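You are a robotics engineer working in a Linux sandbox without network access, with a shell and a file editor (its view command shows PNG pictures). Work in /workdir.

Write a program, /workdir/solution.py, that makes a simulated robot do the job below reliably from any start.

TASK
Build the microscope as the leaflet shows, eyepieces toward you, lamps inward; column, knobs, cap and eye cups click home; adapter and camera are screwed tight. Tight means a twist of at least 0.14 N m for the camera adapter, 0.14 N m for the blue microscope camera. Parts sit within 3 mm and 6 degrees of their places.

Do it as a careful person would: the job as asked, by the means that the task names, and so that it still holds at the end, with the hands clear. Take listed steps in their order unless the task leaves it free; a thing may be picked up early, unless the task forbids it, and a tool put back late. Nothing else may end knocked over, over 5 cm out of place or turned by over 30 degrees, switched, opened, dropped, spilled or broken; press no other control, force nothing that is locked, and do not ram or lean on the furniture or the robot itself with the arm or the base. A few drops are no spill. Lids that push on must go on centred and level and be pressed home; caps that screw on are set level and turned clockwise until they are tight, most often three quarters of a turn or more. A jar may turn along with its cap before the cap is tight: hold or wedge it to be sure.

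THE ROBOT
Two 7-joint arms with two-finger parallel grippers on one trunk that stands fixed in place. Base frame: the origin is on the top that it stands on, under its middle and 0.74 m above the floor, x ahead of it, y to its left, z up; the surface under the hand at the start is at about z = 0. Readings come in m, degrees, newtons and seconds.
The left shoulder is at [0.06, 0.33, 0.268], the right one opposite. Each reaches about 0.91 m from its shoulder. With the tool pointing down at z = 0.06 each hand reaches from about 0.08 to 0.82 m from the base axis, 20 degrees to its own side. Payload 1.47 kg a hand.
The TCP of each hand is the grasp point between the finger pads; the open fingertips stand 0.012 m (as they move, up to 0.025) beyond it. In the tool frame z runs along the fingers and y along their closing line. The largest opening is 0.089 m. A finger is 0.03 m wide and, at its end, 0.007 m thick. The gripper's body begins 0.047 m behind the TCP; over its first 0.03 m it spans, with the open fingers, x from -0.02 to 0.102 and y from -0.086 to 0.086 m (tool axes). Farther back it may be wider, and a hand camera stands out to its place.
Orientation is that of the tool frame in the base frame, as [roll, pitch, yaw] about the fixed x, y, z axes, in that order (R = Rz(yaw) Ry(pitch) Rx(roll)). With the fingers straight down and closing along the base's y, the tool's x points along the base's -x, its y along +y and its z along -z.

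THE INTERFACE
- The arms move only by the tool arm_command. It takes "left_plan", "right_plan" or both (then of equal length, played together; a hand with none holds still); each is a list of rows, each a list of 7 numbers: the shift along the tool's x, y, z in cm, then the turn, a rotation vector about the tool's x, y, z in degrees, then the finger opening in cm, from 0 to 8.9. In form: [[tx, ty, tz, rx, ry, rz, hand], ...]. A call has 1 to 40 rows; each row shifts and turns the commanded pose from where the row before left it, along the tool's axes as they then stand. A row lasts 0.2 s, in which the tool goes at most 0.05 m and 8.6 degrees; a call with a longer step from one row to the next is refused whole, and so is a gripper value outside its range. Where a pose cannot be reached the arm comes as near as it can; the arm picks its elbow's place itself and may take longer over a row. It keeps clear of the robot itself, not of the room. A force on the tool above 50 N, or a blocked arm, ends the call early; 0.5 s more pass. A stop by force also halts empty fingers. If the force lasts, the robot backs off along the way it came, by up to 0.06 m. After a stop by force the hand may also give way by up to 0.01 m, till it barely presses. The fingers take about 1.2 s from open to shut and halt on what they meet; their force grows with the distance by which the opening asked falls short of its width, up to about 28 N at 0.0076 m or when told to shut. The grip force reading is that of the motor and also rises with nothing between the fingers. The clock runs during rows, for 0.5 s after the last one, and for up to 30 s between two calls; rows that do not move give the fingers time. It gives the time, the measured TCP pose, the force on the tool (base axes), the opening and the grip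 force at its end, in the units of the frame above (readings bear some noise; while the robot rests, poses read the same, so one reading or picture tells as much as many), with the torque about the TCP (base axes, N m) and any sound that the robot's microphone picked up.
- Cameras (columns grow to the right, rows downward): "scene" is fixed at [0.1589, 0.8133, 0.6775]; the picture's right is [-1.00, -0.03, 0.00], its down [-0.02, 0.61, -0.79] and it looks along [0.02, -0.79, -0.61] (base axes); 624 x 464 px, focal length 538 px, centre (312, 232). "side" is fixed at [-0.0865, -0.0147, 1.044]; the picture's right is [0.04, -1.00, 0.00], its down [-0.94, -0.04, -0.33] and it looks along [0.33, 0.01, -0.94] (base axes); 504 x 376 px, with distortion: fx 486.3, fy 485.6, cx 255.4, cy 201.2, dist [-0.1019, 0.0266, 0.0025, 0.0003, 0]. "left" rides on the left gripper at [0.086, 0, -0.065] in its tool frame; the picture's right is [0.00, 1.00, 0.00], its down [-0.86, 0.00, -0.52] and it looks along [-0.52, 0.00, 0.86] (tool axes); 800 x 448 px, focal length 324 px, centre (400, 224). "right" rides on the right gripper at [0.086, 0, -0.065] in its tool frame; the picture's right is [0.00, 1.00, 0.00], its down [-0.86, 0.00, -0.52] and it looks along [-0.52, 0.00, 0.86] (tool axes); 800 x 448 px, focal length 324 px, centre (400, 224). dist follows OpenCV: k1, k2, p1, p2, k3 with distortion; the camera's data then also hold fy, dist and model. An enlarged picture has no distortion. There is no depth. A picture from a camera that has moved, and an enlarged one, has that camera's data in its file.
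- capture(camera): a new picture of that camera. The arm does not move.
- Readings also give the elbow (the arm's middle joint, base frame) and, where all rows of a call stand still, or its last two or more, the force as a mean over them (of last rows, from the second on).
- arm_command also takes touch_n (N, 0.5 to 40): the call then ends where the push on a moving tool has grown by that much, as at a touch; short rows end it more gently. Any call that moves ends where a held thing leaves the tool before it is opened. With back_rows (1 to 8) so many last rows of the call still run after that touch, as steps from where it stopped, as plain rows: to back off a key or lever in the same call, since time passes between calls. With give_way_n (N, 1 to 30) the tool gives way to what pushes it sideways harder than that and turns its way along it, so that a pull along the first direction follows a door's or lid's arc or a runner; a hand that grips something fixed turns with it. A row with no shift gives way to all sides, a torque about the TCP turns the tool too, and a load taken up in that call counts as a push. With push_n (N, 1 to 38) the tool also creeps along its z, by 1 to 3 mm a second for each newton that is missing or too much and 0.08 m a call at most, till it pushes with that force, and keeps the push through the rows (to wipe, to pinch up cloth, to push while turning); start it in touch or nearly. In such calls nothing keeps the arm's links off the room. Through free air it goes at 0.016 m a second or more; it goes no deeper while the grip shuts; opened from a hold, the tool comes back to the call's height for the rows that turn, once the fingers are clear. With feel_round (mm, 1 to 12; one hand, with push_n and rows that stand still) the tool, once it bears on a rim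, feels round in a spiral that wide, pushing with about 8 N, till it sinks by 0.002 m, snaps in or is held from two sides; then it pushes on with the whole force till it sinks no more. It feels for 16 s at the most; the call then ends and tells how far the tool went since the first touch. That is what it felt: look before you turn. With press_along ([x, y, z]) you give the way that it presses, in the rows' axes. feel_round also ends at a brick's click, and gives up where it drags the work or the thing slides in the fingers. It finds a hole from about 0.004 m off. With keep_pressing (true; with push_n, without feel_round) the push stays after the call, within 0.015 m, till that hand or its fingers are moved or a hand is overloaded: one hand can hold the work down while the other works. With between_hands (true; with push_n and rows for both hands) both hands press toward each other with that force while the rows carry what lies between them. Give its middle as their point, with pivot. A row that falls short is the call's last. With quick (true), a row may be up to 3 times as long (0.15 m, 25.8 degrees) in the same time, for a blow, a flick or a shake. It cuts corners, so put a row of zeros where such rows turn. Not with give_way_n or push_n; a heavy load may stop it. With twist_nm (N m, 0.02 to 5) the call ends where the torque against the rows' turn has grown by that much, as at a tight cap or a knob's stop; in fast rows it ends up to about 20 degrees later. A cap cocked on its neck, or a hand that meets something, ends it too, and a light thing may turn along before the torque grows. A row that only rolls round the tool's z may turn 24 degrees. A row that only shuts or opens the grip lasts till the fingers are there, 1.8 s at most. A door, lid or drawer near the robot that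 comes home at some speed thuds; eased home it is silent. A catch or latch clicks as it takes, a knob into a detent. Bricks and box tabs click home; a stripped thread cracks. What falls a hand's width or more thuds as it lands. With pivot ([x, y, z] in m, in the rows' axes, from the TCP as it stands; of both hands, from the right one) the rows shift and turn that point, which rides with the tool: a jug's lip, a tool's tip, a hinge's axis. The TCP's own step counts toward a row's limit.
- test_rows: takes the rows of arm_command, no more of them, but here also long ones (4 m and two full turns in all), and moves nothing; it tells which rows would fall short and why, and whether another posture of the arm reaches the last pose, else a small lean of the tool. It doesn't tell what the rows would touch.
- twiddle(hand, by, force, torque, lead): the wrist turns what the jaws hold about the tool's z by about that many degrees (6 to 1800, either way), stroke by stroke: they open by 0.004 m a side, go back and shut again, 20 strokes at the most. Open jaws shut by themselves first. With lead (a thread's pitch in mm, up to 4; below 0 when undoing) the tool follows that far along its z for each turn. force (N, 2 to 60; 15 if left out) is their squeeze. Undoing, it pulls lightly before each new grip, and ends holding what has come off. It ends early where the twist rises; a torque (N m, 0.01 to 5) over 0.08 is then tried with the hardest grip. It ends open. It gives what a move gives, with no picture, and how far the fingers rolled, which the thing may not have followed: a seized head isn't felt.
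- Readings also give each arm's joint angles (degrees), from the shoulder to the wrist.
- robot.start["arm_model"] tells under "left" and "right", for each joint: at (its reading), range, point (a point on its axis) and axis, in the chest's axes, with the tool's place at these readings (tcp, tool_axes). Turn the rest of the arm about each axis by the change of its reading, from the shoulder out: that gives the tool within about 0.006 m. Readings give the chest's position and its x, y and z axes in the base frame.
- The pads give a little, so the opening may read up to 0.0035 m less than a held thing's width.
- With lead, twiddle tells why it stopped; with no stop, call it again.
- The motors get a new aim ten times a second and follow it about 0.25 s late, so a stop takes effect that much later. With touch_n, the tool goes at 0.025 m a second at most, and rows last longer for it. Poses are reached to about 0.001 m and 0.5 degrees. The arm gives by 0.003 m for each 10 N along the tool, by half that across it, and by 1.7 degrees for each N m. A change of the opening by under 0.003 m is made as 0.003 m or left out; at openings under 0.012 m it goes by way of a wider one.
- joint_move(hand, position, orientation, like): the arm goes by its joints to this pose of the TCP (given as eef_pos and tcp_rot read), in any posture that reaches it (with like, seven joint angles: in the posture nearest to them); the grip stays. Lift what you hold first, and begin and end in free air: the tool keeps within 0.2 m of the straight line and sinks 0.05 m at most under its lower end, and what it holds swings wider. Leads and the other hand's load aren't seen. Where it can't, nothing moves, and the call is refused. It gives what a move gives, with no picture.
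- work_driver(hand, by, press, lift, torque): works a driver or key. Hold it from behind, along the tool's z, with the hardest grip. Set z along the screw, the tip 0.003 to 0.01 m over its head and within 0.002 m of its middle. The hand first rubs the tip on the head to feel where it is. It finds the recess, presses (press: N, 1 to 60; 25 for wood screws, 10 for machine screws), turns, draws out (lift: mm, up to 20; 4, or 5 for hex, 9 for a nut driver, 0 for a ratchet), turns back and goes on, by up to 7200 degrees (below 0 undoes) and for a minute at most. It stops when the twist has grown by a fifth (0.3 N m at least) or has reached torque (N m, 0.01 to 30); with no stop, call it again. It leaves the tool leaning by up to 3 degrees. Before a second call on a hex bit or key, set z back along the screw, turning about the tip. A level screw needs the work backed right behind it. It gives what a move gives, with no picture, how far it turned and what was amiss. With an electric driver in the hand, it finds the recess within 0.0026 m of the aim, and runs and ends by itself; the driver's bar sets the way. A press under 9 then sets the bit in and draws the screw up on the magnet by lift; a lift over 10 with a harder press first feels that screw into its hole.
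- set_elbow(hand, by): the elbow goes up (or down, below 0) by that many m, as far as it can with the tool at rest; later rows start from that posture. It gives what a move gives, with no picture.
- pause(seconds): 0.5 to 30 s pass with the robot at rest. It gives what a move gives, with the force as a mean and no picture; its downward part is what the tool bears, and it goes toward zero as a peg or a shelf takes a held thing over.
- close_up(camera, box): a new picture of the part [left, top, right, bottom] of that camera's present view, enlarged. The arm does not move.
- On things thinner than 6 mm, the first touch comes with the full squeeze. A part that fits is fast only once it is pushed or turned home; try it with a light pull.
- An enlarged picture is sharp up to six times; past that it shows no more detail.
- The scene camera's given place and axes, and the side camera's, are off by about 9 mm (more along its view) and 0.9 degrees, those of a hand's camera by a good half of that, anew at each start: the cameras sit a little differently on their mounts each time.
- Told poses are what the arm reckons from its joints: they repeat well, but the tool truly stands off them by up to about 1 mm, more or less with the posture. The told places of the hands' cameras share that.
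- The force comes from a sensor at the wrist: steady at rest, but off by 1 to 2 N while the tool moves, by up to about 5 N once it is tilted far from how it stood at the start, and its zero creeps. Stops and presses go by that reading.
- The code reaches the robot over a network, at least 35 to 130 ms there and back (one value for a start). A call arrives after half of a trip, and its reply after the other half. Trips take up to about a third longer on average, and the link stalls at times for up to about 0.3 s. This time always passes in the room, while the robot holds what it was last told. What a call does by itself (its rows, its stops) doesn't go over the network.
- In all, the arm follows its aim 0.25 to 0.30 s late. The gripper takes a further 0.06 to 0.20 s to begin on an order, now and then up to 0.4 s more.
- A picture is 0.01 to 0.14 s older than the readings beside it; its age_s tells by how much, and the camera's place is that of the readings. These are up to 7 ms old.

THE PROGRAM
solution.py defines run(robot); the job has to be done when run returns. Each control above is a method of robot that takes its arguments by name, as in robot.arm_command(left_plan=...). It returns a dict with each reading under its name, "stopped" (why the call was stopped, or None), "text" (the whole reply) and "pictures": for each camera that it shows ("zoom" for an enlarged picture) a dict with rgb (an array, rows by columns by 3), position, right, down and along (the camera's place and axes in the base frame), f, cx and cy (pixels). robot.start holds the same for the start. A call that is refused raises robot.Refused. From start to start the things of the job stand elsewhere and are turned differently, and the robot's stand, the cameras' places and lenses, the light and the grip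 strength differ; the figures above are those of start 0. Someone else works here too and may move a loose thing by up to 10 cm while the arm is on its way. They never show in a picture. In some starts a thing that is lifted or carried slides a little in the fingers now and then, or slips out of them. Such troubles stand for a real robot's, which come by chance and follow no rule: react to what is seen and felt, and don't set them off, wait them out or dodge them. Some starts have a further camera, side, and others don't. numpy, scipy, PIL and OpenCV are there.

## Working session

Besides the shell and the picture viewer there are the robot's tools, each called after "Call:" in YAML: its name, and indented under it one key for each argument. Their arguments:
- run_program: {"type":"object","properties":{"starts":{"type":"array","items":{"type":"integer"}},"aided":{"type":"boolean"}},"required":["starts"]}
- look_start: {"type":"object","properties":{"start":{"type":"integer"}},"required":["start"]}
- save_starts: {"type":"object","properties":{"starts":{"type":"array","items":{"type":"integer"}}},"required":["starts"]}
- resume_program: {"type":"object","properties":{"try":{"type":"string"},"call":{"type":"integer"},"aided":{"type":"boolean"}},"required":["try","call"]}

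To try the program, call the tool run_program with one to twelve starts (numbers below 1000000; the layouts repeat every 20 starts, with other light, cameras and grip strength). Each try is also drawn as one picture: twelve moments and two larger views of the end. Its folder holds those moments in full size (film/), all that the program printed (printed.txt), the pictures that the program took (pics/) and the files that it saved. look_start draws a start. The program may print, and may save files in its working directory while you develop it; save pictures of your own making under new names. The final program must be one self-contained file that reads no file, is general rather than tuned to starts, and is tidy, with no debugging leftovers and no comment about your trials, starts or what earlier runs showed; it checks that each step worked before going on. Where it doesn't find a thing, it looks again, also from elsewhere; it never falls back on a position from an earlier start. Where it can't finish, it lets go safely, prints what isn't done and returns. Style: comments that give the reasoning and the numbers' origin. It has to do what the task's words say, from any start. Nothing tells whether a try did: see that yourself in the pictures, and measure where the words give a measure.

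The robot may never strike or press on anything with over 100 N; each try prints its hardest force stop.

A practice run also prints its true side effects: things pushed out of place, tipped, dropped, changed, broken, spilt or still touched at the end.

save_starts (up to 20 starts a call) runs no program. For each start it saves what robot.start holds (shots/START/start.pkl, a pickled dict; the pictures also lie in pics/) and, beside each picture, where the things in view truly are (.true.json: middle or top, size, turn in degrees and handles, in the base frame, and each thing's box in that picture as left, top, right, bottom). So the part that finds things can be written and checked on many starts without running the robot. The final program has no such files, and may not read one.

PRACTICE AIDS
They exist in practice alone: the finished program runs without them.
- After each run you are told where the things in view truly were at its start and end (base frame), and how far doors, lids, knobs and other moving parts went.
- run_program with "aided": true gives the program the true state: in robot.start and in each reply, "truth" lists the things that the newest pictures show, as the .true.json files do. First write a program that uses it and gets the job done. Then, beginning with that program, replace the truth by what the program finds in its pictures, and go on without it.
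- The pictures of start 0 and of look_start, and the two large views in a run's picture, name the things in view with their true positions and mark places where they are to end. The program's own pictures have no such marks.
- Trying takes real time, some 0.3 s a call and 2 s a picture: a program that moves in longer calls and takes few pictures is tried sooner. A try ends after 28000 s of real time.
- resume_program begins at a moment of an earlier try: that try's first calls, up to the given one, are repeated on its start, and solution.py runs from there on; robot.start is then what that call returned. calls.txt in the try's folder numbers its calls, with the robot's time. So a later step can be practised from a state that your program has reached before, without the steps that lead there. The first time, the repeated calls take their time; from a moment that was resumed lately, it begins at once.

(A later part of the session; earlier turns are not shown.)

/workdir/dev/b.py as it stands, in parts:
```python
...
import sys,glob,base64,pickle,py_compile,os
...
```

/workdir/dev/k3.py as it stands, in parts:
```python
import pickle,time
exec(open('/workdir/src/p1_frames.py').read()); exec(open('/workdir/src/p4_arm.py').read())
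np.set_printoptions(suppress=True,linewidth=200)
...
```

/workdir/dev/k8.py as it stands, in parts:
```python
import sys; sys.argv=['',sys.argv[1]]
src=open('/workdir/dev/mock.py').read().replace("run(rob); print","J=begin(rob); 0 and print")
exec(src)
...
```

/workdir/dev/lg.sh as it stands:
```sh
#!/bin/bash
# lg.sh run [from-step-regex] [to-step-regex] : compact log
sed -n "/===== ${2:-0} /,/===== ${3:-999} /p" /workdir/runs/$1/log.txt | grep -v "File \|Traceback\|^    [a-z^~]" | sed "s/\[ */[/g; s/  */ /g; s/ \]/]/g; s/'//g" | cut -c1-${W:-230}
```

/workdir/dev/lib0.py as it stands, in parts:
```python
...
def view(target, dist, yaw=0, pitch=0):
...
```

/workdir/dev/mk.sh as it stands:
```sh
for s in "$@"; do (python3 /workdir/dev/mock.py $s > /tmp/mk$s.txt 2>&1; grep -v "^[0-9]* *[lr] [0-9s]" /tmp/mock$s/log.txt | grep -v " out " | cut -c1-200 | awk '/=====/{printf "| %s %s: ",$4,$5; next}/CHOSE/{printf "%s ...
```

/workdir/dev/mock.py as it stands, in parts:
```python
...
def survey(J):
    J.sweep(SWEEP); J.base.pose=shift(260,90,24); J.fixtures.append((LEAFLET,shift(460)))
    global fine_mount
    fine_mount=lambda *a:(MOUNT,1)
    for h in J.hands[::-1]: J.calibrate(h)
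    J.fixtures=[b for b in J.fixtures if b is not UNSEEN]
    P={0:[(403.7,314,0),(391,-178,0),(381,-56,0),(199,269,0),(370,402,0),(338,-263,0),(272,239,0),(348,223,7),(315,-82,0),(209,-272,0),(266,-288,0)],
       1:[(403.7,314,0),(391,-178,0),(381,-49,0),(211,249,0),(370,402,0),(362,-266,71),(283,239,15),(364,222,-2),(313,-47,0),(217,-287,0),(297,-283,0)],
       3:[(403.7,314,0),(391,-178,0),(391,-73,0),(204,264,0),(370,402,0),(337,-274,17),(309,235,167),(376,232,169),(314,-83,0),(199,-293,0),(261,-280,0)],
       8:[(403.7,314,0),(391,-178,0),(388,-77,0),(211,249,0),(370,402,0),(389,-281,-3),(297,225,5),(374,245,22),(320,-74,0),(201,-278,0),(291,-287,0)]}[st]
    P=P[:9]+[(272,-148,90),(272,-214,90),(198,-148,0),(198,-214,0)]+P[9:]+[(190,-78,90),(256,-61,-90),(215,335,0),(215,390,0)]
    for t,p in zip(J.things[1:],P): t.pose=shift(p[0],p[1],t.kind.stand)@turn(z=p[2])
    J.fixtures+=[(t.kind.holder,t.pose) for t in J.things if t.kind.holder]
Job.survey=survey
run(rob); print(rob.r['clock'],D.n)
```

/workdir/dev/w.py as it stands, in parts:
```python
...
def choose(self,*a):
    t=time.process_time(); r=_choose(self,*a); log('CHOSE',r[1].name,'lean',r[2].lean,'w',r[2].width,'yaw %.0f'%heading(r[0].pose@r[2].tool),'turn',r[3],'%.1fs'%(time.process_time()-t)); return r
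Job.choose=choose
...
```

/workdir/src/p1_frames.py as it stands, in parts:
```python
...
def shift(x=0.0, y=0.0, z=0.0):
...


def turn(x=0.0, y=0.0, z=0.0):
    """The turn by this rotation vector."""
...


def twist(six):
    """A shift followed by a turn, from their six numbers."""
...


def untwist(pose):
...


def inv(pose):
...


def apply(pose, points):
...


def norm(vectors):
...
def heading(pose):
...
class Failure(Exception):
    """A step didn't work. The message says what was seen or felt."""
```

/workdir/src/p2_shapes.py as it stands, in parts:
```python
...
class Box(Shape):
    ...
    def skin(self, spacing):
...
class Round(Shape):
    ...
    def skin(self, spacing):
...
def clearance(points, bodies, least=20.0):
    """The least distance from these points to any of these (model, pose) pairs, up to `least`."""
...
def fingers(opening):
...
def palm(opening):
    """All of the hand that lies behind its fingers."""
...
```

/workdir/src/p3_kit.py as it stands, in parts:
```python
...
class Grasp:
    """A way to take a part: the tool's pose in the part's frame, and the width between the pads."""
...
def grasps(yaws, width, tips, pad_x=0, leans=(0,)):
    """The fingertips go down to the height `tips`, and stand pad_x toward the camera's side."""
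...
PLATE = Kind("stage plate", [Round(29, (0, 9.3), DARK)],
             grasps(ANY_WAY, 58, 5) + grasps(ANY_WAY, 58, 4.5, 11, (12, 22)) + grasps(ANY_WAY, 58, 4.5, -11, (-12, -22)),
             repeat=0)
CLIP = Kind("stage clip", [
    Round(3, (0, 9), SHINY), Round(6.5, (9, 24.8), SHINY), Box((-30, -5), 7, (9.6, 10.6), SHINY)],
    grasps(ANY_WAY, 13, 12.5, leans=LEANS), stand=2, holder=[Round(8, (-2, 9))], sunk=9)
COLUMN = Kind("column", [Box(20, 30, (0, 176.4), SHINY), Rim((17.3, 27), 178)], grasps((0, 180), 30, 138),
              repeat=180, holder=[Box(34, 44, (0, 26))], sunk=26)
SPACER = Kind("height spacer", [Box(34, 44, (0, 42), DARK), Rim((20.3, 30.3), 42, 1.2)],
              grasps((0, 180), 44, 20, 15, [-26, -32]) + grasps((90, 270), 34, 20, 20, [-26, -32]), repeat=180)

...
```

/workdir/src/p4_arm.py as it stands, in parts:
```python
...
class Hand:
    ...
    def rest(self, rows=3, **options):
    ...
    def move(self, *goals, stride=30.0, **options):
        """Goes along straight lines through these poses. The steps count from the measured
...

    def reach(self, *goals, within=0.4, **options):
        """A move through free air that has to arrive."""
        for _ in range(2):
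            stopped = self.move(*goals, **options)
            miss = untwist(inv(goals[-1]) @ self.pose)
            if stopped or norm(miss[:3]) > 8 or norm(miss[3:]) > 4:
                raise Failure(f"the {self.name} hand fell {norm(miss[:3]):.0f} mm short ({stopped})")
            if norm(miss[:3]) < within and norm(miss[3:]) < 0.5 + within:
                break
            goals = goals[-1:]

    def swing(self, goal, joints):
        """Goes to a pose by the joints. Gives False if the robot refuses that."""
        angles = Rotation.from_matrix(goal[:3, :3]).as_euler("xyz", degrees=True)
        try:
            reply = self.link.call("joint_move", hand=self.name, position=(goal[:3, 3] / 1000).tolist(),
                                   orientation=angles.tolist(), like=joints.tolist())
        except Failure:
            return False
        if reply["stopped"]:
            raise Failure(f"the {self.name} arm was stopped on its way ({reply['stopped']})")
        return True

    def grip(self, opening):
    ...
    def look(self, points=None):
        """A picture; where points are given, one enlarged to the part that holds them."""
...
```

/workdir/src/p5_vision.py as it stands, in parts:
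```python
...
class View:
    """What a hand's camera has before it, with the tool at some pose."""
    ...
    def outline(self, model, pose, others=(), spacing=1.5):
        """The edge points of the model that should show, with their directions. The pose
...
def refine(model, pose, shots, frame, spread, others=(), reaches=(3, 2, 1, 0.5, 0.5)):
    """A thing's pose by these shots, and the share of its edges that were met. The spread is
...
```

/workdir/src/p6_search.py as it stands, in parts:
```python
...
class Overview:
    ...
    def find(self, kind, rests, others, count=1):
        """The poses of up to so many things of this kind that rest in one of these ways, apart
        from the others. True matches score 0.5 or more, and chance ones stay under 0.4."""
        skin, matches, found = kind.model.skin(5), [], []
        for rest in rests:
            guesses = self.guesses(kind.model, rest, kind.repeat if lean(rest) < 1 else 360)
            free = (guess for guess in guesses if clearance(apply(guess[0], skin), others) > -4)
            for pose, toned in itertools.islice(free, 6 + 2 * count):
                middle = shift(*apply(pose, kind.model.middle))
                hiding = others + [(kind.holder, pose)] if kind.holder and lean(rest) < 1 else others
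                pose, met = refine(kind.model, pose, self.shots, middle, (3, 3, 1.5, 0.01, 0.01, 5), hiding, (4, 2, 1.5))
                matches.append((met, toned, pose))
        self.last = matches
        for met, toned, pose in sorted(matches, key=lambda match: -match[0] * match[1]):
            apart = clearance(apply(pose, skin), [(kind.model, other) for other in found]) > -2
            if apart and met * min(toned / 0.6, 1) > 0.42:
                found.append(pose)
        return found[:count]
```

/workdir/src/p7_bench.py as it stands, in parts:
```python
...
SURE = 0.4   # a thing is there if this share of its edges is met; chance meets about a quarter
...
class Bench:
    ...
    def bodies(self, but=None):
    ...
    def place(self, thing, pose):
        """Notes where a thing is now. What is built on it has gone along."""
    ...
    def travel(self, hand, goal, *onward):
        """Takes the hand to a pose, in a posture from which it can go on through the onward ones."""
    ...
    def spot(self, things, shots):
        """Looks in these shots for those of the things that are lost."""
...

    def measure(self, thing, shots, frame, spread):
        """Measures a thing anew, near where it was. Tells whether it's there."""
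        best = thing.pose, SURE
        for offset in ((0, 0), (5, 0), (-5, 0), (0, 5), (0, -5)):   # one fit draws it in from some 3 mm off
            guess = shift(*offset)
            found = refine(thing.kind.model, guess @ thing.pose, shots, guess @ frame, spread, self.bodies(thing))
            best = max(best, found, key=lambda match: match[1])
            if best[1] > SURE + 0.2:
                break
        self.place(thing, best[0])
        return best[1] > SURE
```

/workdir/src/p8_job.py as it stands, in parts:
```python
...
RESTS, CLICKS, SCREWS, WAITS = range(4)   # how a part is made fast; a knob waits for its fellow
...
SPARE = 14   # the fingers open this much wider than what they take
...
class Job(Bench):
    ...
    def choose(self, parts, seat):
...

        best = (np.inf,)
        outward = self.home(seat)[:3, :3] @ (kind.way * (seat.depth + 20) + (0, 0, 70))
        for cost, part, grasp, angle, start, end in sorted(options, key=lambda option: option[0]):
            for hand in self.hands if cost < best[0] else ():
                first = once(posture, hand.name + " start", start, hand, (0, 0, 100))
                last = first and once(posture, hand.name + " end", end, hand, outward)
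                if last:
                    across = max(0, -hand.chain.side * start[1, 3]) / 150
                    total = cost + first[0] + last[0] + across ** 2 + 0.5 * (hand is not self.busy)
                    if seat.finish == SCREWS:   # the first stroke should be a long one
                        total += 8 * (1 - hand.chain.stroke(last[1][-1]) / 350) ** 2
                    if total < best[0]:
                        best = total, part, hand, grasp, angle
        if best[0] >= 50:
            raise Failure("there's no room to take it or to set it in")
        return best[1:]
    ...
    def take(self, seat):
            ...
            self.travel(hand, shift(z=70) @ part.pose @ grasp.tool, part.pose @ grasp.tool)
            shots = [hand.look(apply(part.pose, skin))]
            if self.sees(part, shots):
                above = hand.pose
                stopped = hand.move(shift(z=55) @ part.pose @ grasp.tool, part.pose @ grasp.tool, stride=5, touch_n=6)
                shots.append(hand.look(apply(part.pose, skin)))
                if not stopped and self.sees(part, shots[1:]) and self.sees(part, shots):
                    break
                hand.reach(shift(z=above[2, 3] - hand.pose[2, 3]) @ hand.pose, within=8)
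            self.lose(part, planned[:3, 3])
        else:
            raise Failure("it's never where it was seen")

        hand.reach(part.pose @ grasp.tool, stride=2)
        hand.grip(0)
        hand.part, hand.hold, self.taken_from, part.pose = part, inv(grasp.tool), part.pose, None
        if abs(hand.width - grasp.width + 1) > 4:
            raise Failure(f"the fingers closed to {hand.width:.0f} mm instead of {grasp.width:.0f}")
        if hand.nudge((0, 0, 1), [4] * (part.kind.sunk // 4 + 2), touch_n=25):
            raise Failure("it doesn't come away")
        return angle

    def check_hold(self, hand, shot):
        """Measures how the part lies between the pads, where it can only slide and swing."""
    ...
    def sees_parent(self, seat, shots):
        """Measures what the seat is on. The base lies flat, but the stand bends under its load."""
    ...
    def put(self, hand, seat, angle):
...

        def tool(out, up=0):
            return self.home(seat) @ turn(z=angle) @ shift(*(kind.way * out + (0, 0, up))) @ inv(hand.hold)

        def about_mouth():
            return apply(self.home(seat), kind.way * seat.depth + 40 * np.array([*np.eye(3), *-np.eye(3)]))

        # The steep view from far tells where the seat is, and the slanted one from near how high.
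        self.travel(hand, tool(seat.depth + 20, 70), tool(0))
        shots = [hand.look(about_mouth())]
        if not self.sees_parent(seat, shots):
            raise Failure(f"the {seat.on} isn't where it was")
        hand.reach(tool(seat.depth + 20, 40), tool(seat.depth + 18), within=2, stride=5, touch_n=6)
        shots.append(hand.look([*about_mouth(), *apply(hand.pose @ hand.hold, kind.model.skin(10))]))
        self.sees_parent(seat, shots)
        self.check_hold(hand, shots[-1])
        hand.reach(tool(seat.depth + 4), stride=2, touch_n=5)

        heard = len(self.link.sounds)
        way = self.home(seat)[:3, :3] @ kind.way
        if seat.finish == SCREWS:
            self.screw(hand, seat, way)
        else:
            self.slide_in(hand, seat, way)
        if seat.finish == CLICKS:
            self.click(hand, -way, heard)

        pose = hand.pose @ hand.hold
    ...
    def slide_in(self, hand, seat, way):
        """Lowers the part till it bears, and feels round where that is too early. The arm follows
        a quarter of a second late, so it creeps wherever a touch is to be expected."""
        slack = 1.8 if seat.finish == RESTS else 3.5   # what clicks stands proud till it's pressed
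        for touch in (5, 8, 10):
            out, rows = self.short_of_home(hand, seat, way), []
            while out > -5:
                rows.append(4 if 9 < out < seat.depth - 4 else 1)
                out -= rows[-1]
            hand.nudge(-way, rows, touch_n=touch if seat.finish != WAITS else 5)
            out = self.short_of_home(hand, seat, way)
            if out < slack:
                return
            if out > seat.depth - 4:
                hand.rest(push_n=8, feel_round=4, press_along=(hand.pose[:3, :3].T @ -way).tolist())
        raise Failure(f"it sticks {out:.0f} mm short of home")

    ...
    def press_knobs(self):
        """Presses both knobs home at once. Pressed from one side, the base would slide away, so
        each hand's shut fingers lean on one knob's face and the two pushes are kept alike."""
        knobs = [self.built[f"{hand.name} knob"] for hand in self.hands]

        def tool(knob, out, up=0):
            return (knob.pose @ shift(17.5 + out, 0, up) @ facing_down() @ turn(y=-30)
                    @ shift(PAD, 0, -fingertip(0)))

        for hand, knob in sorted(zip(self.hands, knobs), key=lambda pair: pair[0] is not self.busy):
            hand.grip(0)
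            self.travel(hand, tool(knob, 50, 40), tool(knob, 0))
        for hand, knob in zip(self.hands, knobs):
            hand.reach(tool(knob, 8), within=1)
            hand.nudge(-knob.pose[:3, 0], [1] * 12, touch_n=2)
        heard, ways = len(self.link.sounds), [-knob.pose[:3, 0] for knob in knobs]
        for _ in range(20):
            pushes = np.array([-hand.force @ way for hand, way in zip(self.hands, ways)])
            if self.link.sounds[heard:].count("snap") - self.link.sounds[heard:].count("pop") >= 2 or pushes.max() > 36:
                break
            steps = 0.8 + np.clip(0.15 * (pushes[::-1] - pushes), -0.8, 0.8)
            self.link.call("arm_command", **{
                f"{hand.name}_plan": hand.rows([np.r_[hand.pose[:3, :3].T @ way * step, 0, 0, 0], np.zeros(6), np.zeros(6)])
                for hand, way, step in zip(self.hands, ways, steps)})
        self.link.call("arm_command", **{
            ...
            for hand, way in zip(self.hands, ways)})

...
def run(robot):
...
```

```bash
cd /workdir; python3 - <<'E'
p='/workdir/src/p6_search.py'; s=open(p).read()
s=s.replace('''                matches.append((met, toned, pose))
''','''                pose[2, 3] = rest[2, 3]   # its height is known better than it's seen from so far
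                matches.append((met, toned, pose))
''')
open(p,'w').write(s)

p='/workdir/src/p4_arm.py'; s=open(p).read()
old=s[s.index('    def reach('):s.index('    def swing(')]
new='''    def reach(self, *goals, **options):
        """A move through free air that has to arrive."""
        stopped = self.move(*goals, **options)
        miss = untwist(inv(goals[-1]) @ self.pose)
        if stopped or norm(miss[:3]) > 8 or norm(miss[3:]) > 4:
            raise Failure(f"the {self.name} hand fell {norm(miss[:3]):.0f} mm short")

'''
s=s.replace(old,new); open(p,'w').write(s)

p='/workdir/src/p7_bench.py'; s=open(p).read()
s=s.replace(', within=8','')
old=s[s.index('    def measure('):]
new='''    def in_view(self, thing, view):
        """The points on a thing's edges, 1.5 mm apart, that show in a view."""
        return apply(thing.pose, view.outline(thing.kind.model, inv(view.camera) @ thing.pose, self.bodies(thing))[0])

    def measure(self, thing, shots, frame, spread):
        """Measures a thing anew, near where it was. Gives False if it should show there and doesn't."""
        if sum(len(self.in_view(thing, shot)) for shot in shots) < 25:
            return True
        # One fit draws it in from some 3 mm off, and a clip's blade from some 5 degrees.
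        guesses = [np.eye(4), *[shift(*offset) for offset in ((5, 0), (-5, 0), (0, 5), (0, -5))]]
        if thing.kind is CLIP:
            guesses += [thing.pose @ turn(z=angle) @ inv(thing.pose) for angle in (10, -10, 20, -20, 30, -30)]
        best, to_beat = None, SURE
        for guess in guesses:
            pose, met = refine(thing.kind.model, guess @ thing.pose, shots, guess @ frame, spread, self.bodies(thing))
            if met > to_beat:
                best, to_beat = pose, met + 0.05
            if to_beat > 0.9:
                break
        if best is not None:
            self.place(thing, best)
        return best is not None

    def viewpoint(self, hand, thing, pose, spot):
        """This pose, or one beside it if the fingers or their load hide the thing's edges round this spot."""
        options, bulk = [], self.bulk(hand)
        for offset in ((0, 0, 0), (0, 60, 0), (0, -60, 0), (-50, 0, 0)):
            tool = shift(*(pose[:3, :3] @ offset)[:2]) @ pose
            posture = hand.chain.posture([tool, pose])
            if not any(offset) or posture and posture[0] < 8 and clearance(apply(tool, bulk), self.bodies()) > 15:
                options.append((np.sum(norm(self.in_view(thing, View(hand, tool)) - spot) < 60), tool))
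        most = max(count for count, _ in options)
        return next(tool for count, tool in options if count >= 0.6 * most)
'''
s=s.replace(old,new); open(p,'w').write(s)

p='/workdir/src/p8_job.py'; s=open(p).read()
s=s.replace("start[1, 3]) / 150","start[1, 3]) / 60")
s=s.replace(', within=8','').replace(', within=1','')
old=s[s.index('        hand.reach(part.pose @ grasp.tool, stride=2)'):s.index('        if abs(hand.width - grasp.width + 1)')]
new='''        if norm((inv(hand.pose) @ part.pose @ grasp.tool)[:3, 3]) > 1.2:
            hand.reach(part.pose @ grasp.tool, stride=2)
        hand.grip(0)
        # The pads centre it and square it, but leave it as it is along their faces.
        hand.hold = twist(untwist(inv(hand.pose) @ part.pose @ grasp.tool) * (1, 0, 1, 0, 1, 0)) @ inv(grasp.tool)
        hand.part, self.taken_from, part.pose = part, part.pose, None
'''
s=s.replace(old,new)
old=s[s.index('        self.travel(hand, tool(seat.depth + 20, 70), tool(0))'):s.index('        heard = len(self.link.sounds)\n        way')]
new='''        above = tool(seat.depth + 20, 70)
        self.travel(hand, self.viewpoint(hand, self.built[seat.on], above, about_mouth().mean(0)), above, tool(0))
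        shots = [hand.look(about_mouth())]
        if not self.sees_parent(seat, shots):
            raise Failure(f"the {seat.on} isn't where it was")
        hand.reach(tool(seat.depth + 20, 65))
        hand.reach(tool(seat.depth + 20, 40), tool(seat.depth + 18), stride=5, touch_n=6)
        shots.append(hand.look([*about_mouth(), *apply(hand.pose @ hand.hold, kind.model.skin(10))]))
        self.sees_parent(seat, shots)
        self.check_hold(hand, shots[-1])
        # Each move ends up to 1 mm off, so the next takes up what the last one missed.
        hand.reach(tool(seat.depth + 10), stride=3, touch_n=5)
        hand.reach(tool(seat.depth + 3.5), stride=2, touch_n=5)

'''
s=s.replace(old,new)
s=s.replace("slack = 1.8 if seat.finish == RESTS else 3.5","slack = 1.8 if seat.finish == RESTS and seat.kind is not PLATE else 3")
s=s.replace("for touch in (5, 8, 10):","for touch in (8, 10, 12):")
open(p,'w').write(s)
E
python3 dev/b.py; sed -i 's/^Bench.measure=lambda.*/Bench.measure=lambda *a,**k: True/' dev/mock.py; sed -i 's/       3:\[(403.7/       2:[(403.7,314,0),(391,-178,0),(387,-62,0),(221,289,0),(370,402,0),(334,-291,-2),(268,243,-3),(351,241,14),(316,-74,0),(198,-292,0),(269,-292,0)],\n&/' dev/mock.py; bash dev/mk.sh 1 2
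```

```text
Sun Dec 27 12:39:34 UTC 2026
done ['snap', 'snap', 'snap', 'snap']
974.7000000000014 364
| stage plate: left L12 y-30 3.2s | right clip: left L24 y30 4.4s | left clip: left L24 y-0 2.8s | column real: left L0 y0 0.1s | spacer real: right L32 y-165 0.2s | focus arm: left L0 y180 0.1s | left knob: right L0 y-90 0.1s | right knob: left L0 y90 0.1s | column cap: left L0 y88 0.1s | left lamp: right L0 y90 0.1s | right lamp: right L0 y90 0.1s | objective real: right L0 y30 0.3s | head real: right L0 y0 0.1s | camera adapter: right L0 y180 0.9s | camera real: right L0 y-109 0.4s | left eyepiece: left L0 y-90 1.8s | right eyepiece: left L0 y0 0.9s | left eye: right L16 y-0 9.0s | right eye: right L16 y30 5.1s 
FAILED stage plate Failure("there's no room to take it or to set it in")
66.70000000000002 23
| stage plate: 23 Traceback (most recent call last):
  File "<string>", line 1502, in run
  File "<string>", line 1405, in do
  File "<string>", line 1232, in take
  File "/workdir/dev/mock.py", line 46, in ch
    r=_c2(self,*a); rob.gw=r[2].width; return r
  File "<string>", line 1467, in choose
  File "<string>", line 1211, in choose
Failure: there's no room to take it or to set it in
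```

```bash
cd /workdir; cat > dev/k10.py <<'E'
import sys; KIND=sys.argv[2]; sys.argv=['',sys.argv[1]]
src=open('/workdir/dev/mock.py').read().replace("run(rob); print","0 and print")
exec(src)
_c=Job.choose
def c(J,parts,seat,*a):
    if seat.name==KIND:
        part=parts[0]; kind=seat.kind
        for g in kind.grasps:
            T=part.pose@g.tool; pts=np.vstack([fingers(g.width+SPARE).skin(5),fingers(g.width).skin(5),palm(g.width+SPARE).skin(10)])
            cl=[(round(min(clearance(apply(shift(z=z)@T,pts),[b]) for z in(0,40)),1),b[1][:2,3].round().tolist()) for b in J.bodies(part)]
            P=[h.chain.posture([shift(z=100)@T,T]) for h in J.hands]
            if min(cl)[0]>-3 or len(kind.grasps)<10: print('yaw %.0f'%heading(T),'lean',g.lean,T[:3,2].round(1),min(cl),[p and round(p[0],1) for p in P])
        sys.exit()
    return _c(J,parts,seat,*a)
Job.choose=c
run(rob)
E
python3 dev/k10.py 1 spacer & python3 dev/k10.py 2 "stage plate" > /tmp/o2; wait; echo; cat /tmp/o2
```

```text
yaw 15 lean 26 [-0.4 -0.1 -0.9] (np.float64(-2.8), [404.0, 314.0]) [np.float64(0.0), np.float64(0.0)]
yaw 15 lean 32 [-0.5 -0.1 -0.8] (np.float64(-6.6), [404.0, 314.0]) [np.float64(0.0), None]
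yaw -165 lean 26 [ 0.4  0.1 -0.9] (np.float64(13.0), [404.0, 314.0]) [None, np.float64(8.1)]
yaw -165 lean 32 [ 0.5  0.1 -0.8] (np.float64(13.6), [404.0, 314.0]) [None, np.float64(11.5)]
yaw 105 lean 26 [ 0.1 -0.4 -0.9] (np.float64(-3.6), [404.0, 314.0]) [np.float64(32.9), None]
yaw 105 lean 32 [ 0.1 -0.5 -0.8] (np.float64(-4.5), [404.0, 314.0]) [np.float64(3.6), None]
yaw -75 lean 26 [-0.1  0.4 -0.9] (np.float64(5.9), [373.0, 90.0]) [np.float64(0.0), np.float64(0.0)]
yaw -75 lean 32 [-0.1  0.5 -0.8] (np.float64(-7.0), [373.0, 90.0]) [np.float64(0.0), np.float64(0.0)]

yaw -30 lean 0 [-0. -0. -1.] (np.float64(1.0), [404.0, 314.0]) [None, np.float64(13.0)]
```

```bash
cd /workdir; cat > dev/k11.py <<'E'
import sys; sys.argv=['','2']
src=open('/workdir/dev/mock.py').read().replace("run(rob); print","0 and print")
exec(src)
_c=Job.choose
def c(J,parts,seat,*a):
    part=parts[0]; h=J.hands[0]
    # spacer end clearance
    col=(COLUMN.model,np.eye(4))
    for yaw,w in((0,44),(90,34)):
      for px in(15,20,23):
        print(yaw,px,[[round(float(clearance(apply(shift(z=26)@Grasp(yaw,w,t,px,-l).tool,palm(w+14).skin(5)),[col])),0) for l in(20,23,26,29,32)] for t in(20,27)])
    for sp in(14,8):
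      pts=np.vstack([fingers(58+sp).skin(5),fingers(58).skin(5),palm(58+sp).skin(10)])
      for yaw in range(0,360,10):
        for px,l in((0,0),(4,6),(-4,-6),(11,12),(-11,-12),(11,18),(-11,-18),(11,24),(-11,-24)):
            T=part.pose@Grasp(yaw,58,4.5,px,l).tool
            cl=min(clearance(apply(shift(z=z)@T,pts),J.bodies(part)) for z in(0,40))
            if cl>-1:
                P=h.chain.posture([shift(z=100)@T,T]); print(sp,yaw,px,l,round(cl,1),P and (round(P[0],1),P[1][1].round()))
    sys.exit()
Job.choose=c
run(rob)
E
python3 dev/k11.py
```

```text
0 15 [[-9.0, -7.0, -1.0, 5.0, 11.0], [-6.0, -3.0, -1.0, 5.0, 11.0]]
0 20 [[-8.0, -2.0, 4.0, 10.0, 16.0], [-4.0, -2.0, 4.0, 10.0, 16.0]]
0 23 [[-5.0, 1.0, 7.0, 13.0, 19.0], [-4.0, 1.0, 7.0, 13.0, 19.0]]
90 15 [[-8.0, -8.0, -6.0, 0.0, 6.0], [-6.0, -4.0, -2.0, 0.0, 6.0]]
90 20 [[-8.0, -7.0, -1.0, 5.0, 11.0], [-5.0, -3.0, -1.0, 5.0, 11.0]]
90 23 [[-8.0, -4.0, 2.0, 8.0, 14.0], [-5.0, -2.0, 2.0, 8.0, 14.0]]
14 330 0 0 1.0 None
14 330 4 6 -0.7 None
14 330 -4 -6 0.8 None
14 340 4 6 1.3 None
14 340 11 12 1.5 None
8 320 -11 -12 -0.7 (np.float64(3.9), array([ 45., -35., -40., 179., -38.,  48.,   3.]))
8 330 0 0 1.7 None
8 330 4 6 -0.1 None
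8 330 -4 -6 0.8 None
8 340 4 6 1.4 None
8 340 11 12 2.0 None
```

```bash
cd /workdir; python3 - <<'E'
p='/workdir/src/p3_kit.py'; s=open(p).read()
s=s.replace("grasps((0, 180), 44, 20, 15, [-26, -32]) + grasps((90, 270), 34, 20, 20, [-26, -32])","grasps((0, 180), 44, 20, 19, (-26, -30)) + grasps((90, 270), 34, 18, 23, (-26.5, -29, -32))")
open(p,'w').write(s)
E
python3 dev/b.py; python3 dev/mock.py 1 | tail -2; grep CHOSE /tmp/mock1/log.txt | sed -n 5p; python3 dev/b.py resume=runs/019_start0/state_5.pkl
```

```text
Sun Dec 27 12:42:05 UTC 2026
done ['snap', 'snap', 'snap', 'snap']
969.1000000000014 363
81 CHOSE left lean 26.5 w 34 yaw -75 turn 0 0.5s
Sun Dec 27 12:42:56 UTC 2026
resume call 153 clock 336.3
['153 336.4 s close_up\n']
```

Call:
resume_program:
  try: "019_start0"
  call: 153

```text
start 0: the program ran to its end; ended at 825 s after 241 calls; force stops 0; side effects: ms camera is still touched; picture: runs/020_start0/film.png
truly, at the start (base frame, m): stage plate middle [0.199, 0.269, 0.009], turned -99.0 degrees; stage clip middle [0.203, 0.335, 0.019], turned -90.0 degrees; stage clip middle [0.203, 0.39, 0.019], turned -90.0 degrees; spot lamp middle [0.272, -0.158, 0.045], turned -90.0 degrees; spot lamp middle [0.272, -0.224, 0.045], turned -90.0 degrees; height spacer middle [0.272, 0.239, 0.025], turned -91.0 degrees; focus arm middle [0.34, 0.314, 0.026], turned -90.0 degrees; objective lens middle [0.381, -0.056, 0.03], turned -87.0 degrees; microscope head middle [0.379, -0.178, 0.056], turned -90.0 degrees; eyepiece middle [0.198, -0.148, 0.03], turned -90.0 degrees; eyepiece middle [0.198, -0.214, 0.03], turned -90.0 degrees; microscope column middle [0.37, 0.402, 0.093], turned -90.0 degrees; focus knob middle [0.19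, -0.075, 0.021], turned 0.0 degrees; focus knob middle [0.256, -0.065, 0.021], turned 0.0 degrees; column cap middle [0.348, 0.223, 0.011], turned -83.0 degrees; rubber eye cup middle [0.209, -0.273, 0.013], turned -88.0 degrees
truly, at the end (base frame, m): stage plate middle [0.26, 0.09, 0.029], turned -100.0 degrees; stage clip middle [0.288, 0.117, 0.038], turned -55.0 degrees; stage clip middle [0.288, 0.063, 0.038], turned -125.0 degrees; spot lamp middle [0.254, 0.148, 0.065], turned -90.0 degrees; spot lamp middle [0.254, 0.033, 0.065], turned 90.0 degrees; height spacer middle [0.373, 0.09, 0.071], turned -90.0 degrees; focus arm middle [0.31, 0.09, 0.113], turned -90.0 degrees; objective lens middle [0.26, 0.09, 0.119], turned -90.0 degrees; microscope head middle [0.248, 0.093, 0.173], turned -108.0 degrees; eyepiece middle [0.198, -0.148, 0.03], turned -90.0 degrees; eyepiece middle [0.198, -0.214, 0.03], turned -90.0 degrees; microscope column middle [0.373, 0.09, 0.113], turned -90.0 degrees; focus knob middle [0.343, 0.059, 0.114], turned 179.0 degrees; focus knob middle [0.343, 0.121, 0.114], turned -179.0 degrees; column cap middle [0.373, 0.09, 0.201], turned -90.0 degrees; rubber eye cup middle [0.209, -0.273, 0.013], turned -88.0 degrees
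FAILED camera Failure("the camera adapter isn't where it was")
```

View /workdir/runs/020_start0/film.png

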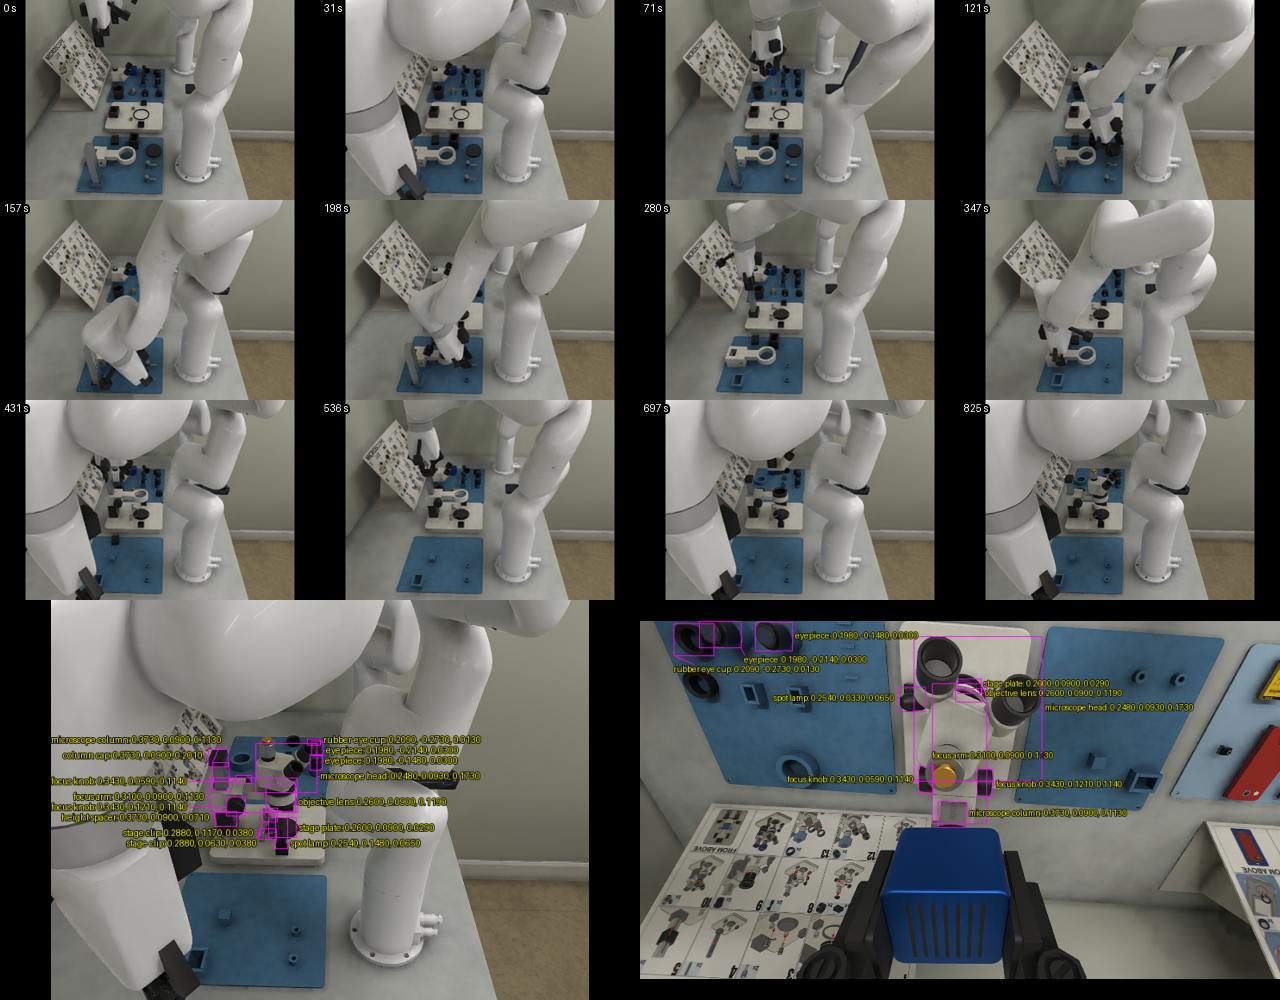

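```bash
cd /workdir; W=190 bash dev/lg.sh 020_start0 5 9 | grep -v "^[0-9]* [lr] [0-9]* t\|swing" 
```

```text
153 ===== 5 focus arm real 0
153 CHOSE left lean 0 w 54 yaw 180 turn 0 0.1s
157 SEE focus arm [157] True met [0.95] moved [0.6 0.3 0.3 -0. 0. 0.] at [403.7 313.6 4.3 0. 0. -0.]
158 l 17 {touch_n: 6} t347 p [369.2 313.7 46.9] y-180 F [0.2 0.2 0.] M [-0.03, 0.03, 0.0] w68.3 
159 SEE focus arm [159] True met [0.91] moved [0.1 0.2 0.2 -0. 0. -0.] at [403.8 313.8 4.5 -0. 0. -0.]
159 SEE focus arm [157, 159] True met [0.93] moved [-0.1 -0.1 -0. 0. 0. -0.] at [403.6 313.6 4.5 0. 0. -0.]
161 l 4 {touch_n: 25} t350 p [368.9 313.7 54.5] y-180 F [0.5 0. -3.2] M [0.0, 0.08, 0.01] w53.9 
164 SEE column [164] True met [0.93] moved [0.3 -0.5 -0. 0.2 0.3 -0.3] at [372.6 88.7 24.5 -0.1 0.3 0.4]
166 l 17 {touch_n: 6} t360 p [340. 88.9 262.7] y-180 F [0.3 0.2 -3.1] M [-0.02, 0.03, 0.0] w53.9 
167 SEE column [164, 167] True met [0.93] moved [0. -0. -0. 0.1 0.1 -0.2] at [372.2 89.1 24.5 0. 0.4 0.2]
167 HOLD 167 [0.94, 0.94, 0.62, 0.24] moved [-0.3 -0. 0.2 -0. -0. 0.]
168 l 5 {touch_n: 5} t362 p [339.2 89. 254.6] y-180 F [0.2 0.1 -2.8] M [-0.02, 0.02, 0.01] w53.9 
169 l 6 {touch_n: 5} t364 p [340.3 89.1 247.9] y180 F [0.5 0.5 -2.8] M [-0.07, 0.06, 0.0] w53.9 
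169 out 112.9 off [0.7 -0.1 112.9]
170 l 40 {touch_n: 8} t366 p [339.9 89.6 241.6] y-180 F [0. 1.3 -3.1] M [-0.02, 0.06, 0.05] w53.9 [TOUCH]
170 out 106.6 off [0.3 0.6 106.6]
171 l 3 {push_n: 8, feel_round: 4} t379 p [339.7 89.9 162.7] y-180 F [-0.7 4.2 -1.4] M [-0.01, 0.0, 0.2] w53.9 q [36 -14 4 143 2 52 -140] 
171 out 27.8 off [0.9 1. 27.8]
172 l 20 {touch_n: 10} t383 p [339.3 89.4 134.5] y-180 F [0.3 1.1 -2.7] M [-0.07, 0.06, 0.04] w53.9 [TOUCH]
172 out -0.3 off [0.8 0.4 -0.3]
175 SEE focus arm [175] True met [0.94] moved [-0.2 0. 0.3 -0.1 -0.5 0.1] at [373.3 89.5 92.5 -0.2 -0.2 0.5]
175 ===== 6 left knob real 123
175 CHOSE right lean 0 w 34 yaw -90 turn 0 0.1s
179 SEE focus knob [179] True met [0.83, 0.85, 0.36, 0.69, 0.55] moved [1.7 0.1 0.6 0.2 -0. -0.7] at [257.3 -61.2 21.4 0.1 0.1 -90.5]
180 r 17 {touch_n: 6} t401 p [256.7 -78.6 37.7] y-91 F [-0.1 0.3 -0.2] M [-0.04, -0.02, 0.01] w47.6 
181 SEE focus knob [181] True met [0.89] moved [0.3 1. 0.1 -0.8 0. 0.1] at [257.6 -60.2 21.5 -0.5 -0.5 -90.4]
181 SEE focus knob [179, 181] True met [0.81, 0.48, 0.42, 0.81, 0.8] moved [-0. 0.3 -0.4 -0.4 0. -0.] at [257.5 -59.9 21.1 -0.9 -0.9 -90.5]
184 r 6 {touch_n: 25} t406 p [256.8 -77. 54.9] y-91 F [0. 0.3 -0.6] M [-0.05, 0.0, 0.0] w33.3 
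187 SEE focus arm [187] True met [0.95] moved [1. 0.2 0.5 0.3 -0. -0.1] at [374.3 89.8 92.7 0.1 -0.2 0.4]
189 r 16 {touch_n: 6} t418 p [343. 162.1 132.3] y90 F [0. 0.2 -0.3] M [-0.03, 0.0, 0.01] w33.3 
190 SEE focus arm [187, 190] True met [0.95] moved [0.3 -0.6 -0.5 0.2 0. 0.1] at [374.7 89.4 92.1 0.3 -0.2 0.6]
190 HOLD 190 [0.82, 0.98, 0.99, 0.47] moved [0.7 0.1 1.2 -0. -3.4 -0.1]
191 r 6 {touch_n: 5} t420 p [344.4 152.6 132.9] y90 F [-0.1 0.3 -0.3] M [-0.04, -0.01, 0.0] w33.3 
192 r 6 {touch_n: 5} t422 p [344.1 145.9 132.1] y90 F [-0.1 0.1 -0.2] M [-0.01, -0.01, 0.0] w33.3 
192 out 13.2 off [13.2 -0.2 -0.6]
193 r 21 {touch_n: 5} t426 p [344.1 132.7 132.8] y90 F [0.4 2. -0.9] M [-0.03, -0.01, 0.02] w33.3 [TOUCH]
193 out 0.0 off [0. -0.1 0.2]
196 SEE focus knob [196] True met [0.84, 0.35, 0.29, 0.74, 0.44] moved [0.9 0.2 -0.7 -0. -0.4 -0.8] at [344.3 117.4 113.6 0.4 -0.9 89.8]
196 ===== 7 right knob real 209
196 CHOSE left lean 0 w 34 yaw 89 turn 0 0.1s
202 SEE focus knob [202] True met [0.87] moved [0.5 -0. 0.1 -0.1 0. -0.3] at [189.8 -79. 21.1 -0.1 0.1 89.1]
203 l 16 {touch_n: 6} t444 p [190.1 -62.3 38.3] y89 F [0.5 0.1 0.2] M [-0.02, 0.04, 0.01] w47.9 
204 SEE focus knob [204] True met [0.94] moved [-0. -1.3 -0.7 -0.3 0. -1.7] at [189.8 -80.4 20.4 -0.3 0.3 87.5]
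204 SEE focus knob [202, 204] True met [0.88] moved [0. 0.7 0.4 -0.4 0. 0.3] at [189.8 -79.7 20.8 -0.6 0.6 87.8]
207 l 6 {touch_n: 25} t449 p [190.7 -62.7 54.] y88 F [0.3 -0.1 0.1] M [0.02, 0.04, 0.0] w33.6 
210 SEE focus arm [210] True met [0.99] moved [-1.2 0.2 0.1 -0.5 -0.4 0.4] at [373.4 89.5 92.1 -0.2 -0.6 0.9]
212 l 17 {touch_n: 6} t461 p [343.8 17.5 131.4] y-89 F [0.4 0.2 0.] M [-0.03, 0.06, 0.01] w33.6 
213 SEE focus arm [210, 213] True met [0.98] moved [-0.2 -0.4 0.1 0.1 -0.2 0.1] at [373.2 89.3 92.4 -0. -0.8 1.1]
213 HOLD 213 [0.95, 0.97, 0.96, 0.55] moved [-0.4 0.1 0.4 -0. -0.8 0.1]
214 l 5 {touch_n: 5} t463 p [344.5 24.4 131.4] y-89 F [0.3 0. -0.2] M [-0.01, 0.03, 0.0] w33.6 
215 l 6 {touch_n: 5} t464 p [343.8 31.4 132.1] y-89 F [0. 0.3 -0.2] M [-0.05, -0.01, 0.01] w33.6 
215 out 12.7 off [12.7 0. 0.6]
216 l 20 {touch_n: 5} t469 p [343.6 44.6 131.6] y-89 F [0.1 -1. -0.7] M [-0.07, -0.03, -0.01] w33.6 [TOUCH]
216 out -0.4 off [-0.4 0.2 0.]
219 SEE focus knob [219] True met [0.89] moved [0.9 0.1 -0.2 -0. -0.8 -0.3] at [343.7 60.7 113.8 -0. -1.3 -89.6]
227 l 14 {touch_n: 2} t489 p [342.3 160.7 125.3] y90 F [0.2 0.5 0.] M [-0.07, 0.02, -0.01] w0.0 [TOUCH]
229 r 14 {touch_n: 2} t493 p [343.7 17.9 126.4] y-89 F [-1.1 -1.4 0.7] M [0.09, -0.13, -0.07] w0.0 [TOUCH]
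241 ===== 8 column cap real 367
241 CHOSE left lean 0 w 28 yaw 97 turn 0 0.2s
246 SEE column cap [246] True met [1.0] moved [0.5 -0.4 -0.2 0. 0. 0.3] at [347.7 222.2 3.8 0. 0. 6.9]
247 l 18 {touch_n: 6} t522 p [347.8 222.3 29.1] y97 F [0.5 0.1 0.1] M [-0.02, 0.06, 0.0] w41.6 
248 SEE column cap [248] True met [1.0] moved [0. 0.3 0.2 -0. -0. -0.] at [347.8 222.6 4. -0. -0. 6.8]
248 SEE column cap [246, 248] True met [1.0] moved [-0. -0.3 -0.2 -0. -0. 0.] at [347.8 222.3 3.8 -0. -0. 6.9]
250 l 4 {touch_n: 25} t525 p [348. 222.3 36.8] y97 F [0.5 0. -0.2] M [0.0, 0.07, 0.01] w28.0 
254 SEE column [254] True met [0.81, 0.35, 0.3, 0.81, 0.75] moved [-0.6 0.3 0.4 -0. -0.4 0.3] at [372.8 89.3 24.9 0. 0.1 0.5]
256 l 17 {touch_n: 6} t536 p [371.9 89.1 245.5] y90 F [0.5 0. -0.2] M [-0.01, 0.07, 0.01] w28.0 
257 SEE column [254, 257] True met [0.88] moved [0. 0. -0.1 -0.1 -0. -0.1] at [372.9 89. 24.8 -0.1 0. 0.5]
257 HOLD 257 [0.93, 0.94, 0.57, 0.68] moved [0.2 -0. 0.1 0. -0.4 -0.]
258 l 5 {touch_n: 5} t538 p [373.6 88.9 238.6] y91 F [0.3 0.1 0.3] M [-0.03, 0.04, 0.02] w28.0 
259 l 6 {touch_n: 5} t539 p [373.9 89.2 232.] y90 F [0.4 -0.1 0.] M [0.01, 0.06, 0.01] w28.0 
259 out 11.6 off [0.8 -0.1 11.6]
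260 l 19 {touch_n: 8} t543 p [373.4 89. 224.2] y90 F [-0.8 -0.8 -0.4] M [0.03, 0.04, 0.03] w28.0 [TOUCH]
260 out 3.8 off [0.4 -0.3 3.8]
260 out 3.8 off [0.4 -0.3 3.8]
261 l 11 {touch_n: 10} t545 p [373.5 89.3 220.6] y90 F [-0.9 -0.5 1.7] M [-0.03, 0.05, 0.02] w28.0 [TOUCH]
261 out 0.2 off [0.5 -0. 0.2]
262 l 18 {touch_n: 12} t549 p [373.5 88.9 220.6] y90 F [-1.2 0.7 1.9] M [-0.01, 0.06, 0.02] w28.0 [TOUCH]
263 l 26 {touch_n: 20} t554 p [373.2 89. 219.5] y90 F [-0.3 0.8 1.] M [-0.07, 0.06, -0.01] w28.0 [heard: snap, TOUCH]
266 SEE column cap [266] True met [1.0] moved [-0.3 0.5 0.5 -0.4 -0. 0.1] at [372.9 89.3 194.4 -0.9 -0. 0.4]
266 ===== 9 left lamp real 468
```

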